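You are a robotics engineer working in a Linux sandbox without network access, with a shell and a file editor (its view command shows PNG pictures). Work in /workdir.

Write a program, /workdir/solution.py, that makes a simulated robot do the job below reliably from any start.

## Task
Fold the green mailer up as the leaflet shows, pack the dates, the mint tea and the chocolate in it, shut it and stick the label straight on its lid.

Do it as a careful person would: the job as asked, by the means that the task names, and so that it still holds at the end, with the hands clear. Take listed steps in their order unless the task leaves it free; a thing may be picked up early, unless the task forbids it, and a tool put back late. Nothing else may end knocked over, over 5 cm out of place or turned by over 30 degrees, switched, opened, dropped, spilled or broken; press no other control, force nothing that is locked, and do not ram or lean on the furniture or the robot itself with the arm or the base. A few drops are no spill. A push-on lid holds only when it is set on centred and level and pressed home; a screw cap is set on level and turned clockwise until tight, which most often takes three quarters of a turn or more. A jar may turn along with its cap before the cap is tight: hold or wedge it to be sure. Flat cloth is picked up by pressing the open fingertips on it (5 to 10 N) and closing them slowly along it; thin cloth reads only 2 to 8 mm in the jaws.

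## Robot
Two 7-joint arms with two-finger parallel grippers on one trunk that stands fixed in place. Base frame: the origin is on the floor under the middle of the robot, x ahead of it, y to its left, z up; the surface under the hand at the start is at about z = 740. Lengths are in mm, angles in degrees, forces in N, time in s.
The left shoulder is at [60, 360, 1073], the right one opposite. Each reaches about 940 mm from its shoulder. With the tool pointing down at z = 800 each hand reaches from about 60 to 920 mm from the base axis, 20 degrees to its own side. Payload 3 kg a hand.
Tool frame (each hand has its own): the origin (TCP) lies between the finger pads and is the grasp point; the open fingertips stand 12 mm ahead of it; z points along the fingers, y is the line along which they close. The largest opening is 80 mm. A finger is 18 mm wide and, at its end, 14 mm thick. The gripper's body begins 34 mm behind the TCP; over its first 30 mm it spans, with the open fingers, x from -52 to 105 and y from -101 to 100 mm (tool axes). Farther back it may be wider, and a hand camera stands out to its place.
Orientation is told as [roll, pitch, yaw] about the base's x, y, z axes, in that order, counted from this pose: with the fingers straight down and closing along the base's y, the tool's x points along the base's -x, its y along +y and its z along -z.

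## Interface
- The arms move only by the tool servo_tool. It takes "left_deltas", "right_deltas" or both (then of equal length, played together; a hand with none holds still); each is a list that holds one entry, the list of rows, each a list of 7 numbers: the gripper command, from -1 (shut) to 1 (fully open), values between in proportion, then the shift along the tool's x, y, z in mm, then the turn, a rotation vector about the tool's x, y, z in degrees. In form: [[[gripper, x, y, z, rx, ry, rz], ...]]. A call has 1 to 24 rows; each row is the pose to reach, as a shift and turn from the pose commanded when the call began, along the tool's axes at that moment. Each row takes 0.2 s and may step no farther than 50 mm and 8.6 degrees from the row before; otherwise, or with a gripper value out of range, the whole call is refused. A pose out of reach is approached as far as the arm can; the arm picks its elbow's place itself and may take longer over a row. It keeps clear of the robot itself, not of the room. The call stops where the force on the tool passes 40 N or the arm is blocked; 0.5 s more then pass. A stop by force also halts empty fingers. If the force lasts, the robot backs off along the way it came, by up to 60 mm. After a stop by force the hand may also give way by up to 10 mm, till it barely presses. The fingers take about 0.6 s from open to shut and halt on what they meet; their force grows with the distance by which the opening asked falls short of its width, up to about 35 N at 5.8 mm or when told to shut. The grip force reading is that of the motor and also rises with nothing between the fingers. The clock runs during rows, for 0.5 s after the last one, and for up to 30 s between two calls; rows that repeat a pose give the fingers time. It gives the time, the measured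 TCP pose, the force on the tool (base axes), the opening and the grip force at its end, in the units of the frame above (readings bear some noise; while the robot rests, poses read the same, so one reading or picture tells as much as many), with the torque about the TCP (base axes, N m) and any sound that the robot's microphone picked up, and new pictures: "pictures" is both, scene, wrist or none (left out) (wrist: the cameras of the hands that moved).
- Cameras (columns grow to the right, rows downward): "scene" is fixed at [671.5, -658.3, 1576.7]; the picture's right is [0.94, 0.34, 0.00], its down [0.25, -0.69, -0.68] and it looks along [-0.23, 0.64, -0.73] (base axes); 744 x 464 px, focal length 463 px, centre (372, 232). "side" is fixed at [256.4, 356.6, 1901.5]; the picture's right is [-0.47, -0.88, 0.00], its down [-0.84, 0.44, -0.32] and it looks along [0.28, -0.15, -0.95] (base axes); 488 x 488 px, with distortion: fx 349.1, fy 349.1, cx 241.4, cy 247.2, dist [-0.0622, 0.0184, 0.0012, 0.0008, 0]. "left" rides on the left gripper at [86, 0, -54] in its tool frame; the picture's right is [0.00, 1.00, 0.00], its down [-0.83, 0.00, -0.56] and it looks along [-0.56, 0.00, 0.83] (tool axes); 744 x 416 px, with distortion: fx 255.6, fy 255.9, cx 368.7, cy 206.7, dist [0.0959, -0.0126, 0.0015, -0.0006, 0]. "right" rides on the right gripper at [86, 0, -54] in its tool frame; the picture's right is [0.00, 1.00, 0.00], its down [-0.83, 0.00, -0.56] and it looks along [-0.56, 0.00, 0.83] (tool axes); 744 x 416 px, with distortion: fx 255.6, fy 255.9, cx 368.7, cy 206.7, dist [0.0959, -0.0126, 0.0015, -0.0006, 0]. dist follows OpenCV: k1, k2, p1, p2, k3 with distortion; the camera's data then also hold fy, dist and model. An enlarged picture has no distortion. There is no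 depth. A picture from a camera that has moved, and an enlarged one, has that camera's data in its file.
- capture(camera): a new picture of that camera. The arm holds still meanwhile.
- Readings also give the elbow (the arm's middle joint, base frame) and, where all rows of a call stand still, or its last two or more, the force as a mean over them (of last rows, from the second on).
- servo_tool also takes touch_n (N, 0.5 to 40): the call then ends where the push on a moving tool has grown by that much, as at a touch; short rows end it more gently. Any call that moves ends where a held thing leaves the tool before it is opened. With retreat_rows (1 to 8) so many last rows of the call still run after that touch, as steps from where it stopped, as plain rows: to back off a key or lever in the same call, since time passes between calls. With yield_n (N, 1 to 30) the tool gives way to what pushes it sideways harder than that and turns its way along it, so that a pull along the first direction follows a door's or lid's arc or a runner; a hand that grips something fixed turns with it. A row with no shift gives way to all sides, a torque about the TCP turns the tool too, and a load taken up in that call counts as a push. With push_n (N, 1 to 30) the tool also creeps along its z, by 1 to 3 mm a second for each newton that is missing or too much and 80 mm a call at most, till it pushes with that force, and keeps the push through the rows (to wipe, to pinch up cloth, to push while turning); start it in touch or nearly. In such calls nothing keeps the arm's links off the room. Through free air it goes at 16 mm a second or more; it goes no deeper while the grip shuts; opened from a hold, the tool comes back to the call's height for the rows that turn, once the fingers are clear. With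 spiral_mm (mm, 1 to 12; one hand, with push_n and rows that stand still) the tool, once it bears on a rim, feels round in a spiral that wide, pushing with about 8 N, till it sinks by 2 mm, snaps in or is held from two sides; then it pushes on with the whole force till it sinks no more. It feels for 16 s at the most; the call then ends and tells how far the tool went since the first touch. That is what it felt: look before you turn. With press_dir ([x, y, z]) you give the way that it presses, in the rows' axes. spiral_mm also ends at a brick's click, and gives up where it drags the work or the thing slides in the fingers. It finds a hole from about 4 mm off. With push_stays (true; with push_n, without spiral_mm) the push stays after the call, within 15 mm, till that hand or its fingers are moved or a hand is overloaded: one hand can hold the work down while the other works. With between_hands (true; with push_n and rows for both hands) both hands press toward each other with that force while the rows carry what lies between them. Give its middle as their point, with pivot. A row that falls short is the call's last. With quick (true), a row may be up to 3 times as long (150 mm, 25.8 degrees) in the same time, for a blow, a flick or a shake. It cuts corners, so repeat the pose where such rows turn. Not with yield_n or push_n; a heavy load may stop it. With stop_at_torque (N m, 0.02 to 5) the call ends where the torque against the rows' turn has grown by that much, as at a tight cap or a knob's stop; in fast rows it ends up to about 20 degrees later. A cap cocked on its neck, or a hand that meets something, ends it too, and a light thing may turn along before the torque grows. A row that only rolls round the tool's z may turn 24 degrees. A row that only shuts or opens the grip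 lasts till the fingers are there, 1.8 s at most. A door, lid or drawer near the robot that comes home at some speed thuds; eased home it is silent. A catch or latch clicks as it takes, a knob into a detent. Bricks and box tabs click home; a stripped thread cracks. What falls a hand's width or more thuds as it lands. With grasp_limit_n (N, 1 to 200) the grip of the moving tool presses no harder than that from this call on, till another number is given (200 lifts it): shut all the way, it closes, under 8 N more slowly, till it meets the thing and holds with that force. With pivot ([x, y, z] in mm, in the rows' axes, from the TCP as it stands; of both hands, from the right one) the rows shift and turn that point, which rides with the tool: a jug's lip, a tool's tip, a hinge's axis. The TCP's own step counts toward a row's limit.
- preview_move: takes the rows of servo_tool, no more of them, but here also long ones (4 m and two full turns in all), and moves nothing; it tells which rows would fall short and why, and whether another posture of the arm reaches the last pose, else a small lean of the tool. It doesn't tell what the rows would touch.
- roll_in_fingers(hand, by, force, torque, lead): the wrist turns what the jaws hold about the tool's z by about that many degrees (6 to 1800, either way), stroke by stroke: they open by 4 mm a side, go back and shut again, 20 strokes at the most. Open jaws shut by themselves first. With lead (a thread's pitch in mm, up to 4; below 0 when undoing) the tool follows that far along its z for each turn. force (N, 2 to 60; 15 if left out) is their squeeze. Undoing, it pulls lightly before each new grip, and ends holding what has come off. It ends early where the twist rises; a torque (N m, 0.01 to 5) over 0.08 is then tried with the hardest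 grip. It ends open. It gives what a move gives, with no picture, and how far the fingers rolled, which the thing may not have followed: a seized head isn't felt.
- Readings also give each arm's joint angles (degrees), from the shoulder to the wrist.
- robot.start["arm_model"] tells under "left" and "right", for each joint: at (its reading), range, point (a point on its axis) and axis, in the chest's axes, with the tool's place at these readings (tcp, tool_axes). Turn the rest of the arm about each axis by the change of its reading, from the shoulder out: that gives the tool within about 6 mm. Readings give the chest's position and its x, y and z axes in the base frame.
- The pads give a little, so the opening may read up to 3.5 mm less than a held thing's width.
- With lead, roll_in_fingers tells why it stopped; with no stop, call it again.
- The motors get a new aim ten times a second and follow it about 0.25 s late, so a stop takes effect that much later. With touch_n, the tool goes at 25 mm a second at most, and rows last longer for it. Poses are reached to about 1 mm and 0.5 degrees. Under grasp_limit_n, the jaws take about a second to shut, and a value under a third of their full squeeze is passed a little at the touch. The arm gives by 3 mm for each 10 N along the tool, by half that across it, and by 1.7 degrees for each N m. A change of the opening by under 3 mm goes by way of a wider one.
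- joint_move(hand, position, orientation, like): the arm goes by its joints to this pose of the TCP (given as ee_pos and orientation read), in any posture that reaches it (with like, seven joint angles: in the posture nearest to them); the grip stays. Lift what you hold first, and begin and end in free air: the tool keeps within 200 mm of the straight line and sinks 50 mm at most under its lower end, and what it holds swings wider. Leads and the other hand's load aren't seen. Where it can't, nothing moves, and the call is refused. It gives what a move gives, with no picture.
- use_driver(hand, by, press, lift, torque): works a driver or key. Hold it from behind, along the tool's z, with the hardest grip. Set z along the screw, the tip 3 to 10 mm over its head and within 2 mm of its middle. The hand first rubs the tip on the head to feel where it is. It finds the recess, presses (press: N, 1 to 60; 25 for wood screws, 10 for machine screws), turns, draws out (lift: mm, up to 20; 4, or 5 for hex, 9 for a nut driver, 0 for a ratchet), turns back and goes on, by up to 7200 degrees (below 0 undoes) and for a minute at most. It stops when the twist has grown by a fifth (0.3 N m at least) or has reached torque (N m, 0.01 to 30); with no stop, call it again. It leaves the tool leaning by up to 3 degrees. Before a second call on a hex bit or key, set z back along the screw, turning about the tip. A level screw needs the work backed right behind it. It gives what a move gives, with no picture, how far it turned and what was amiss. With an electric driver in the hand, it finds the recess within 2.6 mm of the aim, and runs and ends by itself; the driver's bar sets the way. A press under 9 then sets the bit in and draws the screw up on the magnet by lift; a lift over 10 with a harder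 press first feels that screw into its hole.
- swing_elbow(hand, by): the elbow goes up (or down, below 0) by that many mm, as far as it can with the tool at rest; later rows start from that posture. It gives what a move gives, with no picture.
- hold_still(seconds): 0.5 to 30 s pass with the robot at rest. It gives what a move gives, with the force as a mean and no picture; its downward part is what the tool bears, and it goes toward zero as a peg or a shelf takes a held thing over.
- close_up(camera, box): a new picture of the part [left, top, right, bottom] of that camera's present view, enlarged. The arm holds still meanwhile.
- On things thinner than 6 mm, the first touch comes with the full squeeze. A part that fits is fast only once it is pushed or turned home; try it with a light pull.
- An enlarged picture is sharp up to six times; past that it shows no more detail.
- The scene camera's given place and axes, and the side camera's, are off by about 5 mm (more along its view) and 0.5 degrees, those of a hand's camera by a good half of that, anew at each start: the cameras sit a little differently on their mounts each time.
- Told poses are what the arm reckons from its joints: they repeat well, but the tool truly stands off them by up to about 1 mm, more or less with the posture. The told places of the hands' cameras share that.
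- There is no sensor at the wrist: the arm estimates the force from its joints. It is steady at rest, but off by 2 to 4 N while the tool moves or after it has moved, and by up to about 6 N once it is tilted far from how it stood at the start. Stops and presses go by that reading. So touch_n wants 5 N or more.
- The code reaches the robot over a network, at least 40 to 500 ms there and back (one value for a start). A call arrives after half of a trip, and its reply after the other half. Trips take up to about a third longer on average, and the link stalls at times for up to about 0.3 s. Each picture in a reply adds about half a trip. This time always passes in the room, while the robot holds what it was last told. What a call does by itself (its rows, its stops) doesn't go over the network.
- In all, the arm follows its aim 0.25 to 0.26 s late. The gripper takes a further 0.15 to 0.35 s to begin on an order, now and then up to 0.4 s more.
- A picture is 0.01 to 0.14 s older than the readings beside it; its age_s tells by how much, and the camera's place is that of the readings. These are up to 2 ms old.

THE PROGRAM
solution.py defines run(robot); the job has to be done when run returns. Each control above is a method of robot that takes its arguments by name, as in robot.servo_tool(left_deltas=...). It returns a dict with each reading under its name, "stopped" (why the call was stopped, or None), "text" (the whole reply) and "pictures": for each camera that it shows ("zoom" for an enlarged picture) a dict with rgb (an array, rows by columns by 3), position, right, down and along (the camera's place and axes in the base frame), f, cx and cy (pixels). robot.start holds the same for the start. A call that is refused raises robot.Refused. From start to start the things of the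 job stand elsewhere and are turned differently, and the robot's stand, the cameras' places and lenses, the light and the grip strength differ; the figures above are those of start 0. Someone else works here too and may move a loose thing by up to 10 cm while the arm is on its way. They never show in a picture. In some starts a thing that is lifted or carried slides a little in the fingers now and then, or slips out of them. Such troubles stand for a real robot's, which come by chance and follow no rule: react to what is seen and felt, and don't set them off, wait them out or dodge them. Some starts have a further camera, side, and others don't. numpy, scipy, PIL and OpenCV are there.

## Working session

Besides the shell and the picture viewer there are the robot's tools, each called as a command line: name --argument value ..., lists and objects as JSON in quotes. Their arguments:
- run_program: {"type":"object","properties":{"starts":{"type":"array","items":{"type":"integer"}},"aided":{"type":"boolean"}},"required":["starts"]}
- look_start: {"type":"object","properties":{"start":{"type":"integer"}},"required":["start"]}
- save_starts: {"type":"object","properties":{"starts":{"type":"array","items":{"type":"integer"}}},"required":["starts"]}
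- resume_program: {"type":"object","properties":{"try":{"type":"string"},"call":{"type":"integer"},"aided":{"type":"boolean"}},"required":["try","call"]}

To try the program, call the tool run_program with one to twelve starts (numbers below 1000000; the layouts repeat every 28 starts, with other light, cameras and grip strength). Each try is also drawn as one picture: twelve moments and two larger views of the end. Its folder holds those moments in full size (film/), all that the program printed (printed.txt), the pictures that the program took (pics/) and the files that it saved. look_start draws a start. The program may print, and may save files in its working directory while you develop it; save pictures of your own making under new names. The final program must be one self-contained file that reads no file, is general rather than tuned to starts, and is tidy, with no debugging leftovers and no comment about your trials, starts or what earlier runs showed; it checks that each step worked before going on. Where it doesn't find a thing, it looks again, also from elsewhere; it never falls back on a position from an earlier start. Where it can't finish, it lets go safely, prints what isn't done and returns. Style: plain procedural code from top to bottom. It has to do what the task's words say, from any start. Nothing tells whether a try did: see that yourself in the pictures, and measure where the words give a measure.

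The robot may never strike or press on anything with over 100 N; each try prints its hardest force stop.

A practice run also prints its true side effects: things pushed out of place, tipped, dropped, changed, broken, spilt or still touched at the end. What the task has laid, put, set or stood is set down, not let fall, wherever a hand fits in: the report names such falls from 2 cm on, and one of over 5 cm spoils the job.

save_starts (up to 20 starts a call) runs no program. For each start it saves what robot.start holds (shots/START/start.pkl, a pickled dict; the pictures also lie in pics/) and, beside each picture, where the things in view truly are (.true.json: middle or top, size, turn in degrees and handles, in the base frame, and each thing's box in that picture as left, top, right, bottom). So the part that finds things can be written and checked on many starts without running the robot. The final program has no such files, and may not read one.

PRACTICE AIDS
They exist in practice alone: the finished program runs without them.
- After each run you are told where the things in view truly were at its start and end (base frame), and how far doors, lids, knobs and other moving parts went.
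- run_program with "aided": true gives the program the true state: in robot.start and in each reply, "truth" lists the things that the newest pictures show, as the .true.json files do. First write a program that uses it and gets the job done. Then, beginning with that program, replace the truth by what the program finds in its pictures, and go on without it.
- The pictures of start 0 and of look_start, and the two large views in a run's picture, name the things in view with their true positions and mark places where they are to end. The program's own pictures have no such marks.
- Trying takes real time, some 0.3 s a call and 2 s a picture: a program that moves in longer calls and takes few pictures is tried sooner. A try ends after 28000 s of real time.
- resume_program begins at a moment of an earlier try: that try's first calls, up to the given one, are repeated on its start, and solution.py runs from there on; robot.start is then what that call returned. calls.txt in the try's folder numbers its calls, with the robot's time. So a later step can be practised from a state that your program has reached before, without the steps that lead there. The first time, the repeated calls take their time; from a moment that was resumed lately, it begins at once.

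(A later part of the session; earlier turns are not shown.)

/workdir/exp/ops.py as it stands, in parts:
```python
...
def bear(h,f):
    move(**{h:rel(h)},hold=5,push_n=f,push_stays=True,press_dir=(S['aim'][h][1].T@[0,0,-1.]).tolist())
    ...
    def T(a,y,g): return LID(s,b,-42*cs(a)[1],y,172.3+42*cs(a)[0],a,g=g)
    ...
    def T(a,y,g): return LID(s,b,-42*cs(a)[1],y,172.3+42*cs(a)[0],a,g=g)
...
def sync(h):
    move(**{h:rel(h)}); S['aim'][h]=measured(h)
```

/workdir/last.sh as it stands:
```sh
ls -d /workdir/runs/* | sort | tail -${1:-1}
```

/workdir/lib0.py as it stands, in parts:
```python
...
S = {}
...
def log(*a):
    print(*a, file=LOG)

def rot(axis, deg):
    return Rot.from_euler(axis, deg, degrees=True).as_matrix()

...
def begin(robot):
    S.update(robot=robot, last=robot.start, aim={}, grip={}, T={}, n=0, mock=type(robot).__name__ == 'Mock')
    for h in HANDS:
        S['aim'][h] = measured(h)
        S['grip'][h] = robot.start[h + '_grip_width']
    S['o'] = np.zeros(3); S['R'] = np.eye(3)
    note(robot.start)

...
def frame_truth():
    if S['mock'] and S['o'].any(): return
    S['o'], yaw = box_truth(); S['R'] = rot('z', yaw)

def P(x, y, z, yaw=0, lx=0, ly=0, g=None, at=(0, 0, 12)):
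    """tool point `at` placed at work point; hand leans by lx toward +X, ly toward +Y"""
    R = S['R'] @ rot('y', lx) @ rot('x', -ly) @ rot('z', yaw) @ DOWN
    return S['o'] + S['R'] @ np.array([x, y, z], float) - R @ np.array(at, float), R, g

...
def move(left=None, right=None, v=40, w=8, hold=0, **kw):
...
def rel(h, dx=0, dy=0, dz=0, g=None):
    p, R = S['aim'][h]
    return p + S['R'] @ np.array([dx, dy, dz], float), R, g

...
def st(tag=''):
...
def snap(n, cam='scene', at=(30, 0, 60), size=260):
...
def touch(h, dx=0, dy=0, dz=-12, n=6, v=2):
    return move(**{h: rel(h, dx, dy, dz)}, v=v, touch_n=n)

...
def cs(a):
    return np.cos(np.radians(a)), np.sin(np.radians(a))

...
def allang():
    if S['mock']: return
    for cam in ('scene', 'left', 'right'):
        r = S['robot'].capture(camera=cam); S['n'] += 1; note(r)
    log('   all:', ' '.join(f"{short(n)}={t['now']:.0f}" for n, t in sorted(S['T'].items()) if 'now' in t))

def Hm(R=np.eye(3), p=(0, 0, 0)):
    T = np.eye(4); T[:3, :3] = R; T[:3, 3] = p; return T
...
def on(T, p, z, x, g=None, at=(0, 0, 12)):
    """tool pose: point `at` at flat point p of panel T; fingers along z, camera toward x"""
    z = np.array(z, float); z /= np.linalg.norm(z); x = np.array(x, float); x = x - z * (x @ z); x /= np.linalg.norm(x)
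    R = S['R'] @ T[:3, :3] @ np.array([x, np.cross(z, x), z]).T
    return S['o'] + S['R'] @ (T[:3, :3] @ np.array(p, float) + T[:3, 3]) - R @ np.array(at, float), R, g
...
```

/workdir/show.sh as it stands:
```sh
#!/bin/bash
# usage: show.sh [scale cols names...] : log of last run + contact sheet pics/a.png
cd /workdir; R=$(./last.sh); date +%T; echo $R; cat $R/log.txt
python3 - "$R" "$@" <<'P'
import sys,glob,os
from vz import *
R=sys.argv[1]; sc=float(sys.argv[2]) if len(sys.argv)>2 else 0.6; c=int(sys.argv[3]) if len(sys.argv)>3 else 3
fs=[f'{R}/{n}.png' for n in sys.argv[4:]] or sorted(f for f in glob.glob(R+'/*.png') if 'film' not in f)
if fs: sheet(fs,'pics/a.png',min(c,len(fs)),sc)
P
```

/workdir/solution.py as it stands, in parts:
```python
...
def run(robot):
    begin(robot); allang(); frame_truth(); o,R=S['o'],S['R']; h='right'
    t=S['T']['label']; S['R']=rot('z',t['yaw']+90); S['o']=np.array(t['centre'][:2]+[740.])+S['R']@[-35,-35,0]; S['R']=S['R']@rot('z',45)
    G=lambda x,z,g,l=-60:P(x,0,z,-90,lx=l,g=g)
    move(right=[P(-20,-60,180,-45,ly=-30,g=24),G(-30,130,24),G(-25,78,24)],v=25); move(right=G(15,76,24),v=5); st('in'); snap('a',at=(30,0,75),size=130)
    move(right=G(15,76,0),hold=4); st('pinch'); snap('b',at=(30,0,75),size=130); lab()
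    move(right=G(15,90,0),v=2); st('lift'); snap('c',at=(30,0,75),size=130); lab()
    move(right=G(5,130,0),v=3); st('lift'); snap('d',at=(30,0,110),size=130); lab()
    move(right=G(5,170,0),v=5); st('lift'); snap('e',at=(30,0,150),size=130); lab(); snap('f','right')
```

```bash
cd /workdir && ./show.sh 0.8 3
```

```text
16:11:45
/workdir/runs/054_start5
   all: BW=91 FW=89 LLW=93 LOW=90 LWT=88 L=92 RBE=90 RFE=90 RIW=85 RLW=92 ROW=90 RWT=95 TF=88
[6] in t=745 L[294.6,501.7,185.8] F[1,0,2] g54 R[14.8,-0.7,75.9] F[-3,-6,0] g24 box[231,348,1] y-88 t0 BW=91 FW=89 LIW=91 LLW=93 LOW=90 LWT=88 L=92 RLW=92 ROW=89 RWT=95 TF=88
[9] pinch t=748 R[15.8,0.9,82.3] F[-1,0,18] g1
   label [483.0, -319.0, 822.0] -104.0 0 [815.0, 829.0] [70.0, 70.0, 0.0] True [-12.0, 8.6, 1.9, 163.5, 136.1, 55.4, -84.6]
[11] lift t=751 R[14.8,-0.2,90.0] F[-1,-6,1] g0
   label [482.0, -322.0, 826.0] -103.0 14 [815.0, 838.0] [70.0, 70.0, 0.0] True [-11.5, 6.0, 2.3, 163.9, 135.6, 52.3, -82.3]
[13] lift t=755 R[4.3,0.0,130.0] F[0,-6,-3] g0
   label [468.0, -330.0, 849.0] -102.0 38 [820.0, 878.0] [70.0, 70.0, 0.0] True [-11.3, -5.0, 2.4, 167.6, 131.3, 47.6, -75.1]
[15] lift t=758 R[4.4,0.2,170.5] F[-2,-5,0] g0
   label [468.0, -330.0, 889.0] -102.0 38 [860.0, 918.0] [70.0, 70.0, 0.0] True [-12.8, -15.3, 6.2, 169.5, 127.0, 42.7, -65.6]
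```

View /workdir/pics/a.png

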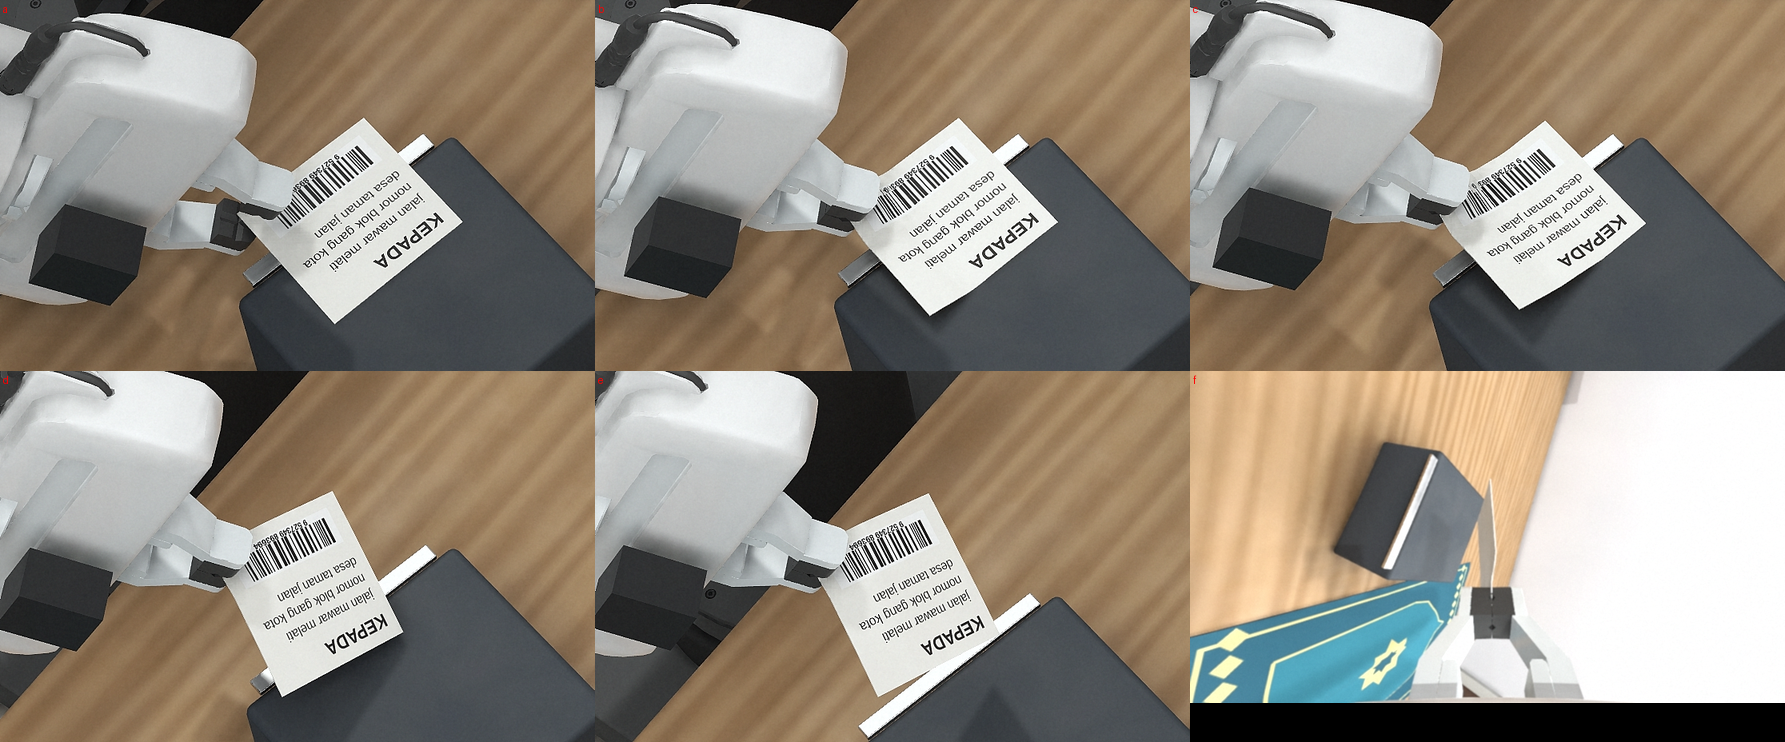

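```bash
cd /workdir
cat > exp/e32.py <<'E'
def lab():
    t=S['T']['label']; log('   label',np.round(S['R'].T@(np.array(t['centre'])-S['o'])),t['yaw'],t['tilt'],t['foot_top_z'],'label' in S['seen'],S['last']['right_joint angles'],{k:v for k,v in t.items() if k not in ('centre','yaw','tilt','foot_top_z','size','box','name')})
def run(robot):
    begin(robot); allang(); frame_truth(); S['grip']['right']=0; c,n=cs(45); Y=-15
    def G(x,z,g,t=27,back=0): return on(Hm(rot('y',t),(x,Y-24.4,z)),(-back*c,-back*n,0),(c,n,0),(-n,c,0),g)
    D=lambda x,y,z,l=0:P(x,Y+y,z,-90,ly=l,g=0)
    sn=lambda k:snap(k,at=(0,0,85),size=150)
    move(right=[G(0,170,0)],left=P(20,200,170,-90,g=0),v=20); move(right=G(-14,120,0),v=6); st('over'); sn('a'); lab()
    move(right=[G(-14,109,0),G(-18,100,0)],v=2); st('laid'); sn('b'); lab()
    move(left=[D(38,18,130,20),D(38,18,90,20)],v=20); touch('left',dz=-20); bear('left',10); st('pinned'); sn('c'); lab()
    move(right=G(-18,100,10),hold=4); st('open'); sn('d'); lab()
    move(right=G(-18,100,10,back=35),v=2); st('off'); sn('e'); lab()
    move(right=[G(-18,130,10,back=60),rel('right',dy=-150,dz=60)],v=20)
    move(left=rel('left',dz=30),v=5); sync('left'); sn('f'); lab()
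    for x in (20,0,-20):
        move(left=[D(x,0,100),D(x,0,84)],v=10); touch('left',dz=-16); move(left=rel('left'),hold=6,push_n=10); st('dab'); move(left=rel('left',dz=22),v=6); sync('left')
    move(left=rel('left',dz=60,dy=120)); sn('g'); lab(); snap('h','left')
E
cat lib0.py exp/ops.py exp/e32.py > solution.py; python3 -W ignore mock.py 054:17; cat /tmp/mock/log.txt | grep label | cut -c 50-190 | head -2
```

```text
1 line [451]  SHORT((13.4), 'right', 23) limit(0, 'right', 'j5') {'l': [-37, -11, 50, 152, 20, 36, -84], 'r': [17, 9, 23, 145, 164, 44, -70]}
2 line [451]  SHORT((15.2), 'right', 2) limit(0, 'right', 'j5') {'l': [-33, -10, 47, 152, 12, 36, -85], 'r': [22, 11, 20, 143, 164, 44, -69]}
3 line [451]  SHORT((22.3), 'right', 8) limit(0, 'right', 'j5') {'r': [20, 18, 22, 144, 164, 52, -75]}
4 line [452]  SHORT((22.2), 'right', 0) limit(0, 'right', 'j5') {'r': [-8, 31, 46, 144, 164, 53, -90]}
5 line [453]  arms(31.7, 'body', 'tip+', 15) {'l': [-12, 22, 41, 140, 14, 13, -75]}
6 line [453, 177]  arms(30.5, 'body', 'tip+', 4) {'l': [-12, 25, 40, 140, 11, 12, -73]}
7 line [453, 236]  arms(30.5, 'body', 'tip+', 0) {'l': [-13, 25, 42, 140, 8, 12, -71]}
8 line [454]  arms(30.0, 'body', 'tip+', 0) SHORT((18.2), 'right', 0) limit(0, 'right', 'j5') {'r': [-18, 37, 54, 143, 164, 51, -98]}
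9 line [455]  arms(32.3, 'body', 'tip+', 0) SHORT((16.3), 'right', 0) limit(0, 'right', 'j5') {'r': [-31, 40, 62, 149, 164, 51, -104]}
10 line [456]  SHORT((18.4), 'right', 4) limit(0, 'right', 'j5') {'r': [-86, 24, 99, 164, 145, 41, -79]}
calls 28 time 60
8.0] True [19.900034572026453, 18.35347551637223, 22.142202347138536, 144.47626550254563, 164.0, 52.02610052109603, -74.5472066485185] {}
8.0] True [-8.140027335392055, 30.53669328092934, 46.19508047221761, 143.67402356623563, 164.0, 52.63202665650838, -90.15818660243443] {}
```

```bash
cd /workdir && python3 - <<'E'
s=open('exp/e32.py').read()
s=s.replace("begin(robot); allang(); frame_truth(); S['grip']['right']=0; c,n=cs(45); Y=-15","""begin(robot); allang(); frame_truth(); o,R=S['o'],S['R']
    t=S['T']['label']; S['R']=rot('z',t['yaw']+90); S['o']=np.array(t['centre'][:2]+[740.])+S['R']@[-27,-20,0]; S['R']=S['R']@rot('z',80)
    G=lambda x,z,g,l=-59:P(x,0,z,-90,lx=l,g=g)
    move(right=[P(20,30,180,-80,g=24),G(-45,150,24),G(-38,76,24)],v=25); move(right=G(0,76,24),v=5); st('in'); snap('0',at=(30,0,75),size=130)
    move(right=[G(0,76,0)]*4+[G(4,100,0)],v=2); st('pinch'); lab()
    move(right=G(5,170,0),v=5); st('lift'); snap('1',at=(30,0,150),size=130); lab()
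    S['o'],S['R']=o,R; c,n=cs(80); Y=-15""")
s=s.replace("t=27,back=0): return on(Hm(rot('y',t),(x,Y-24.4,z))","t=30,back=0): return on(Hm(rot('y',t),(x,Y-20,z))").replace("G(-14,120,0)","G(-14,125,0)").replace("G(-14,109,0)","G(-14,113,0)").replace("G(-18,100","G(-20,102")
open('exp/e32.py','w').write(s)
E
cat lib0.py exp/ops.py exp/e32.py > solution.py; python3 -W ignore mock.py 053:67; cat /tmp/mock/log.txt | grep label | cut -c 50-190 | head -4
```

```text
calls 33 time 78
 True [-4.178864989991109, 10.020712265276616, -11.979618542158343, 154.12075741883874, 88.73730224129343, 60.116922965826475, -71.2300644753
 True [-6.009172918735593, -4.421990878146513, -10.425190429757132, 157.8735997292692, 80.99781307517817, 58.526591961427414, -58.92254030756
.0] True [12.264699017362647, 27.45474319952234, 16.134169205719516, 138.35393900183342, 120.43286139336966, 70.79710964418788, -51.241868765
.0] True [10.11691827651416, 31.583907006071506, 17.989556831383343, 137.3706029889436, 120.01842087298516, 70.71693585435067, -54.5434497261
```

```bash
cd /workdir && ls && wc -l lib0.py exp/ops.py
```

```text
chk.py
exp
last.sh
lay.py
lib0.py
mock.py
model.py
pics
runs
ser.py
shots
show.sh
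solution.py
start0
summ.py
vz.py
  222 lib0.py
  221 exp/ops.py
  443 total
```

```bash
cd /workdir && cat lib0.py && cat exp/e32.py
```

```text
import json
import numpy as np
import cv2
from PIL import Image
from scipy.spatial.transform import Rotation as Rot

HANDS = ('left', 'right')
DOWN = np.diag([-1.0, 1.0, -1.0])
S = {}
LOG = open('log.txt', 'w', buffering=1)
def log(*a):
    print(*a, file=LOG)

def rot(axis, deg):
    return Rot.from_euler(axis, deg, degrees=True).as_matrix()

def measured(h):
    r = S['last']
    return np.array(r[h + '_ee_pos'], float), rot('xyz', r[h + '_orientation']) @ DOWN

def begin(robot):
    S.update(robot=robot, last=robot.start, aim={}, grip={}, T={}, n=0, mock=type(robot).__name__ == 'Mock')
    for h in HANDS:
        S['aim'][h] = measured(h)
        S['grip'][h] = robot.start[h + '_grip_width']
    S['o'] = np.zeros(3); S['R'] = np.eye(3)
    note(robot.start)

TR = open('trace.jsonl', 'w', buffering=1)
def note(r):
    if 'left_ee_pos' in r: print(json.dumps(dict(n=S['n'], **{k: v for k, v in r.items() if k not in ('pictures', 'arm_model', 'text', 'n')}), default=lambda a: np.asarray(a).tolist()), file=TR)
    t = r.get('truth')
    if t is not None:
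        t = t['things'] if isinstance(t, dict) else t
        S['seen'] = [x['name'] for x in t]
        for x in t: S['T'][x['name']] = x
        G = 'green mailer '; m = S['T'].get(G[:-1])
        for w, f in (('back', 1), ('front', -1)):
            if G + w + ' wall' in S['seen'] or not m: continue
            R = rot('z', m['yaw'] + 90); a = None
            for k in ('left', 'right'):
                if G + f'{k} {w} ear' in S['seen']:
                    v = R.T @ (np.array(S['T'][G + f'{k} {w} ear']['pivot']) - m['centre']); u = R.T @ S['T'][G + f'{k} {w} ear']['axis']
                    u = u * np.sign(u @ (v - [f * 51.3, v[1], 0])); a = np.degrees(np.arctan2(u[2], f * u[0]))
            if a is None and f > 0 and G + 'lid' in S['seen']:
                v = R.T @ (np.array(S['T'][G + 'lid']['pivot']) - m['centre']); a = np.degrees(np.arctan2(v[2], v[0] - 51.3))
            if a is not None: S['T'][G + w + ' wall'] = dict(now=a); S['seen'].append(G + w + ' wall')
        for k in ('left lid wing', 'right lid wing'):
            if m and G + k in S['seen'] and G + 'lid' not in S['seen'] and G + 'back wall' in S['T']:
                u = rot('z', m['yaw'] + 90).T @ S['T'][G + k]['axis'] * (1 if k[0] == 'l' else -1)
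                S['T'][G + 'lid'] = dict(now=(np.degrees(np.arctan2(u[2], u[0])) + 90) % 360 - 90 - S['T'][G + 'back wall']['now']); S['seen'].append(G + 'lid')
        for k, sg in (('left', 1), ('right', -1)):
            if G + k + ' outer wall' in S['seen'] or not m: continue
            for c in (' inner wall', ' wall top'):
                if G + k + c in S['seen']:
                    v = rot('z', m['yaw'] + 90).T @ (np.array(S['T'][G + k + c]['pivot']) - m['centre'])
                    S['T'][G + k + ' outer wall'] = dict(now=np.degrees(np.arctan2(v[2], sg * v[1] - 103))); S['seen'].append(G + k + ' outer wall')

def box_truth():
    m = S['T']['green mailer']
    c = np.array(m['centre'][:2]); yaw = m['yaw'] + 90
    return np.array([c[0], c[1], 740.0]), yaw

def frame_truth():
    if S['mock'] and S['o'].any(): return
    S['o'], yaw = box_truth(); S['R'] = rot('z', yaw)

def P(x, y, z, yaw=0, lx=0, ly=0, g=None, at=(0, 0, 12)):
    """tool point `at` placed at work point; hand leans by lx toward +X, ly toward +Y"""
    R = S['R'] @ rot('y', lx) @ rot('x', -ly) @ rot('z', yaw) @ DOWN
    return S['o'] + S['R'] @ np.array([x, y, z], float) - R @ np.array(at, float), R, g

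def tip(h, at=(0, 0, 12)):
    p, R = measured(h)
    return S['R'].T @ (p + R @ np.array(at, float) - S['o'])

def force(h):
    return S['R'].T @ np.array(S['last'][h + '_contact_force'])

def split(h, R):
    u = -R[:, 2]; ax = np.cross([0, 0, 1.], u); n = np.linalg.norm(ax)
    lean = ax / max(n, 1e-9) * np.degrees(np.arctan2(n, u[2]))
    Y = Rot.from_rotvec(-lean, degrees=True).as_matrix() @ R @ DOWN
    mid = (np.linalg.norm(lean) * 0.9 - 50) * (1 if h == 'left' else -1)
    return np.array([lean[0], lean[1], (np.degrees(np.arctan2(Y[1, 0], Y[0, 0])) - mid + 180) % 360 - 180 + mid])

def join(a):
    return Rot.from_rotvec([a[0], a[1], 0], degrees=True).as_matrix() @ rot('z', a[2]) @ DOWN

def move(left=None, right=None, v=40, w=8, hold=0, **kw):
    ways = {h: (x if isinstance(x, list) else [x]) for h, x in (('left', left), ('right', right)) if x is not None}
    n = max(len(x) for x in ways.values())
    rows = {h: [] for h in ways}
    cur = {h: S['aim'][h] + (S['grip'][h],) for h in ways}
    for i in range(n):
        nxt = {h: x[min(i, len(x) - 1)] for h, x in ways.items()}
        a0 = {h: split(h, cur[h][1]) for h in ways}; da = {h: split(h, nxt[h][1]) - a0[h] for h in ways}
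        rv = {h: 8 * max(Rot.from_matrix(join(a0[h] + j / 8 * da[h]).T @ join(a0[h] + (j + 1) / 8 * da[h])).magnitude() for j in (0, 3, 7)) for h in ways}
        k = max(1, *[int(np.ceil(max(np.linalg.norm(nxt[h][0] - cur[h][0]) / v, np.degrees(np.linalg.norm(rv[h])) / w) - 1e-6)) for h in ways])
        steps = [j / k for j in range(1, k + 1)]
        L = max(np.linalg.norm(nxt[h][0] - cur[h][0]) for h in ways)
        if L / k > 14: steps = steps[:-1] + [1 - 0.4 / k, 1 - 0.12 / k, 1]
        for h in ways:
            g = cur[h][2] if nxt[h][2] is None else nxt[h][2]
            for s in steps:
                rows[h].append((cur[h][0] + s * (nxt[h][0] - cur[h][0]), join(a0[h] + s * da[h]), g))
            cur[h] = rows[h][-1]
    for h in ways: rows[h] += [rows[h][-1]] * hold
    total = len(rows[h])
    a = -24
    while (a := a + 24) < total:
        args = {}
        for h in ways:
            p0, R0 = S['aim'][h]
            args[h + '_deltas'] = [[[float(np.clip(g / 40 - 1, -1, 1))] + (R0.T @ (p - p0)).tolist() + Rot.from_matrix(R0.T @ R).as_rotvec(degrees=True).tolist() for p, R, g in rows[h][a:a + 24]]]
        r = S['last'] = S['robot'].servo_tool(**args, **kw); S['n'] += 1
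        note(r)
        extra = [l for l in r['text'].split('\n') if not l.startswith(('left_', 'right_', 'chest', 'clock', 'left joints', 'right joints', 'head pan', 'stops so far'))]
        if extra and ('as much as was asked' not in extra[0] or len(extra)>1): log('   !', S['n'], ' | '.join(extra)[:110])
        if 'out of reach' in r['text']: log([r[h + '_joint angles'] for h in HANDS]); raise SystemError('reach')
        for h in ways:
            p, R, g = rows[h][a:a + 24][-1]
            S['grip'][h] = g
            S['aim'][h] = (p, R)
            if r['stopped'] or 'push_n' in kw or 'yield_n' in kw:
                S['aim'][h] = measured(h)
        if r['stopped'] and 'held thing left' in r['text'] and 'push_n' not in kw:
            a += int(r['text'].split('stopped in row ')[1].split()[0]) - 24 - 1; continue
        if r['stopped']:
            return r['stopped']
    return None

def rel(h, dx=0, dy=0, dz=0, g=None):
    p, R = S['aim'][h]
    return p + S['R'] @ np.array([dx, dy, dz], float), R, g

def short(n):
    return ''.join(w[0] for w in n.split()[2:]).upper()

def st(tag=''):
    m = S['T'].get('green mailer'); old = S.setdefault('old', {})
    s = f"[{S['n']}] {tag} t={S['last']['clock']:.0f}"
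    def new(k, x, tol):
        if k in old and np.abs(np.array(x) - old[k]).max() < tol: return False
        old[k] = np.array(x); return True
    for h in HANDS:
        if new(h, np.r_[tip(h), force(h) / 2, S['last'][h + '_grip_width']], 1.5):
            s += f" {h[0].upper()}{np.round(tip(h), 1).tolist()} F{np.round(force(h)).astype(int).tolist()} g{S['last'][h + '_grip_width']:.0f}".replace(', ', ',')
    if m:
        c = S['R'].T @ (np.array(m['centre']) - S['o'])
        if new('box', m['centre'][:2] + [m['yaw'], m['tilt']], 0.9): s += f" box{np.round(c).astype(int).tolist()} y{m['yaw']:.0f} t{m['tilt']}".replace(', ', ',')
        s += ''.join(f" {short(n)}={S['T'][n]['now']:.0f}" for n in sorted(S['seen']) if 'now' in S['T'][n] and (n in old or abs(S['T'][n]['now']) > 1.5) and new(n, S['T'][n]['now'], 1))
    log(s)

def keep(r, k, n):
    p = r['pictures'][k]
    Image.fromarray(p['rgb']).save(n + '.png')
    json.dump({a: (np.asarray(b).tolist()) for a, b in p.items() if a != 'rgb'}, open(n + '.json', 'w'))

def snap(n, cam='scene', at=(30, 0, 60), size=260):
    if S['mock']: return
    c = S.get('cam_' + cam) if cam in ('scene', 'side') else None
    if c is None:
        c = (S['robot'].start.get('pictures') or {}).get(cam) if cam in ('scene', 'side') else None
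        if c is None:
            r = S['robot'].capture(camera=cam); S['n'] += 1; note(r)
            c = r['pictures'][cam]
            if cam in HANDS: return keep(r, cam, n)
        S['cam_' + cam] = c
    q = np.array([c['right'], c['down'], c['along']]) @ (S['o'] + S['R'] @ np.array(at, float) - c['position'])
    u, v, d = c['cx'] + c['f'] * q[0] / q[2], c['cy'] + c['f'] * q[1] / q[2], c['f'] * size / q[2]
    hh, ww = c['rgb'].shape[:2]
    r = S['robot'].close_up(camera=cam, box=[int(max(0, u - d)), int(max(0, v - d * hh / ww)), int(min(ww, u + d)), int(min(hh, v + d * hh / ww))]); S['n'] += 1
    note(r); keep(r, 'zoom', n)

def touch(h, dx=0, dy=0, dz=-12, n=6, v=2):
    return move(**{h: rel(h, dx, dy, dz)}, v=v, touch_n=n)

def ang(n):
    if S['mock']: return 90
    if 'green mailer ' + n not in S['seen']:
        for cam in ('right', 'left', 'scene'):
            r = S['robot'].capture(camera=cam); S['n'] += 1; note(r)
            if 'green mailer ' + n in S['seen']: break
    return S['T']['green mailer ' + n]['now']
def cs(a):
    return np.cos(np.radians(a)), np.sin(np.radians(a))

def press(h, x, y, f=22, **kw):
    lift = 9 + 0.3 * abs(kw.get('ly', 0))
    move(**{h: P(x, y, lift, **kw)}); touch(h)
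    z = tip(h)[2]
    move(**{h: rel(h)}, hold=5, push_n=f, push_stays=True)
    return z

SIDE = {'left': 1, 'right': -1}
def both(f, **kw):
    return move(left=f('left', 1), right=f('right', -1), **kw)
def chain(a, phi, d):
    p = np.array([103, 1.5]) + 73 * np.array(cs(a)) + 7 * np.array(cs(a + phi / 2))
    c, s = cs(a + phi)
    return p + d * np.array([c, s]) + 1.5 * np.array([s, -c])
def allang():
    if S['mock']: return
    for cam in ('scene', 'left', 'right'):
        r = S['robot'].capture(camera=cam); S['n'] += 1; note(r)
    log('   all:', ' '.join(f"{short(n)}={t['now']:.0f}" for n, t in sorted(S['T'].items()) if 'now' in t))

def Hm(R=np.eye(3), p=(0, 0, 0)):
    T = np.eye(4); T[:3, :3] = R; T[:3, 3] = p; return T
def hinge(x, y, ax, a):
    p = np.array([x, y, 1.5]); R = Rot.from_rotvec(np.array([ax[0], ax[1], 0.]) * np.radians(a)).as_matrix()
    return Hm(R, p - R @ p)
def on(T, p, z, x, g=None, at=(0, 0, 12)):
    """tool pose: point `at` at flat point p of panel T; fingers along z, camera toward x"""
    z = np.array(z, float); z /= np.linalg.norm(z); x = np.array(x, float); x = x - z * (x @ z); x /= np.linalg.norm(x)
    R = S['R'] @ T[:3, :3] @ np.array([x, np.cross(z, x), z]).T
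    return S['o'] + S['R'] @ (T[:3, :3] @ np.array(p, float) + T[:3, 3]) - R @ np.array(at, float), R, g
def EAR(f, s, w, e, r, h, lean, g=None, back=0):
    T = hinge(f * 51.3, 0, (0, -f), w) @ hinge(0, s * 100, (s, 0), e)
    c, n = cs(lean)
    return on(T, (f * (51.3 + h), s * (100 + r), 1.5), (-f * c, -s * n, 0), (0, s, 0), g, (0, 0, 12 + back))
def lab():
    t=S['T']['label']; log('   label',np.round(S['R'].T@(np.array(t['centre'])-S['o'])),t['yaw'],t['tilt'],t['foot_top_z'],'label' in S['seen'],S['last']['right_joint angles'],{k:v for k,v in t.items() if k not in ('centre','yaw','tilt','foot_top_z','size','box','name')})
def run(robot):
    begin(robot); allang(); frame_truth(); o,R=S['o'],S['R']
    t=S['T']['label']; S['R']=rot('z',t['yaw']+90); S['o']=np.array(t['centre'][:2]+[740.])+S['R']@[-27,-20,0]; S['R']=S['R']@rot('z',80)
    G=lambda x,z,g,l=-59:P(x,0,z,-90,lx=l,g=g)
    move(right=[P(20,30,180,-80,g=24),G(-45,150,24),G(-38,76,24)],v=25); move(right=G(0,76,24),v=5); st('in'); snap('0',at=(30,0,75),size=130)
    move(right=[G(0,76,0)]*4+[G(4,100,0)],v=2); st('pinch'); lab()
    move(right=G(5,170,0),v=5); st('lift'); snap('1',at=(30,0,150),size=130); lab()
    S['o'],S['R']=o,R; c,n=cs(80); Y=-15
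    def G(x,z,g,t=30,back=0): return on(Hm(rot('y',t),(x,Y-20,z)),(-back*c,-back*n,0),(c,n,0),(-n,c,0),g)
    D=lambda x,y,z,l=0:P(x,Y+y,z,-90,ly=l,g=0)
    sn=lambda k:snap(k,at=(0,0,85),size=150)
    move(right=[G(0,170,0)],left=P(20,200,170,-90,g=0),v=20); move(right=G(-14,125,0),v=6); st('over'); sn('a'); lab()
    move(right=[G(-14,113,0),G(-20,102,0)],v=2); st('laid'); sn('b'); lab()
    move(left=[D(38,18,130,20),D(38,18,90,20)],v=20); touch('left',dz=-20); bear('left',10); st('pinned'); sn('c'); lab()
    move(right=G(-20,102,10),hold=4); st('open'); sn('d'); lab()
    move(right=G(-20,102,10,back=35),v=2); st('off'); sn('e'); lab()
    move(right=[G(-18,130,10,back=60),rel('right',dy=-150,dz=60)],v=20)
    move(left=rel('left',dz=30),v=5); sync('left'); sn('f'); lab()
    for x in (20,0,-20):
        move(left=[D(x,0,100),D(x,0,84)],v=10); touch('left',dz=-16); move(left=rel('left'),hold=6,push_n=10); st('dab'); move(left=rel('left',dz=22),v=6); sync('left')
    move(left=rel('left',dz=60,dy=120)); sn('g'); lab(); snap('h','left')
```

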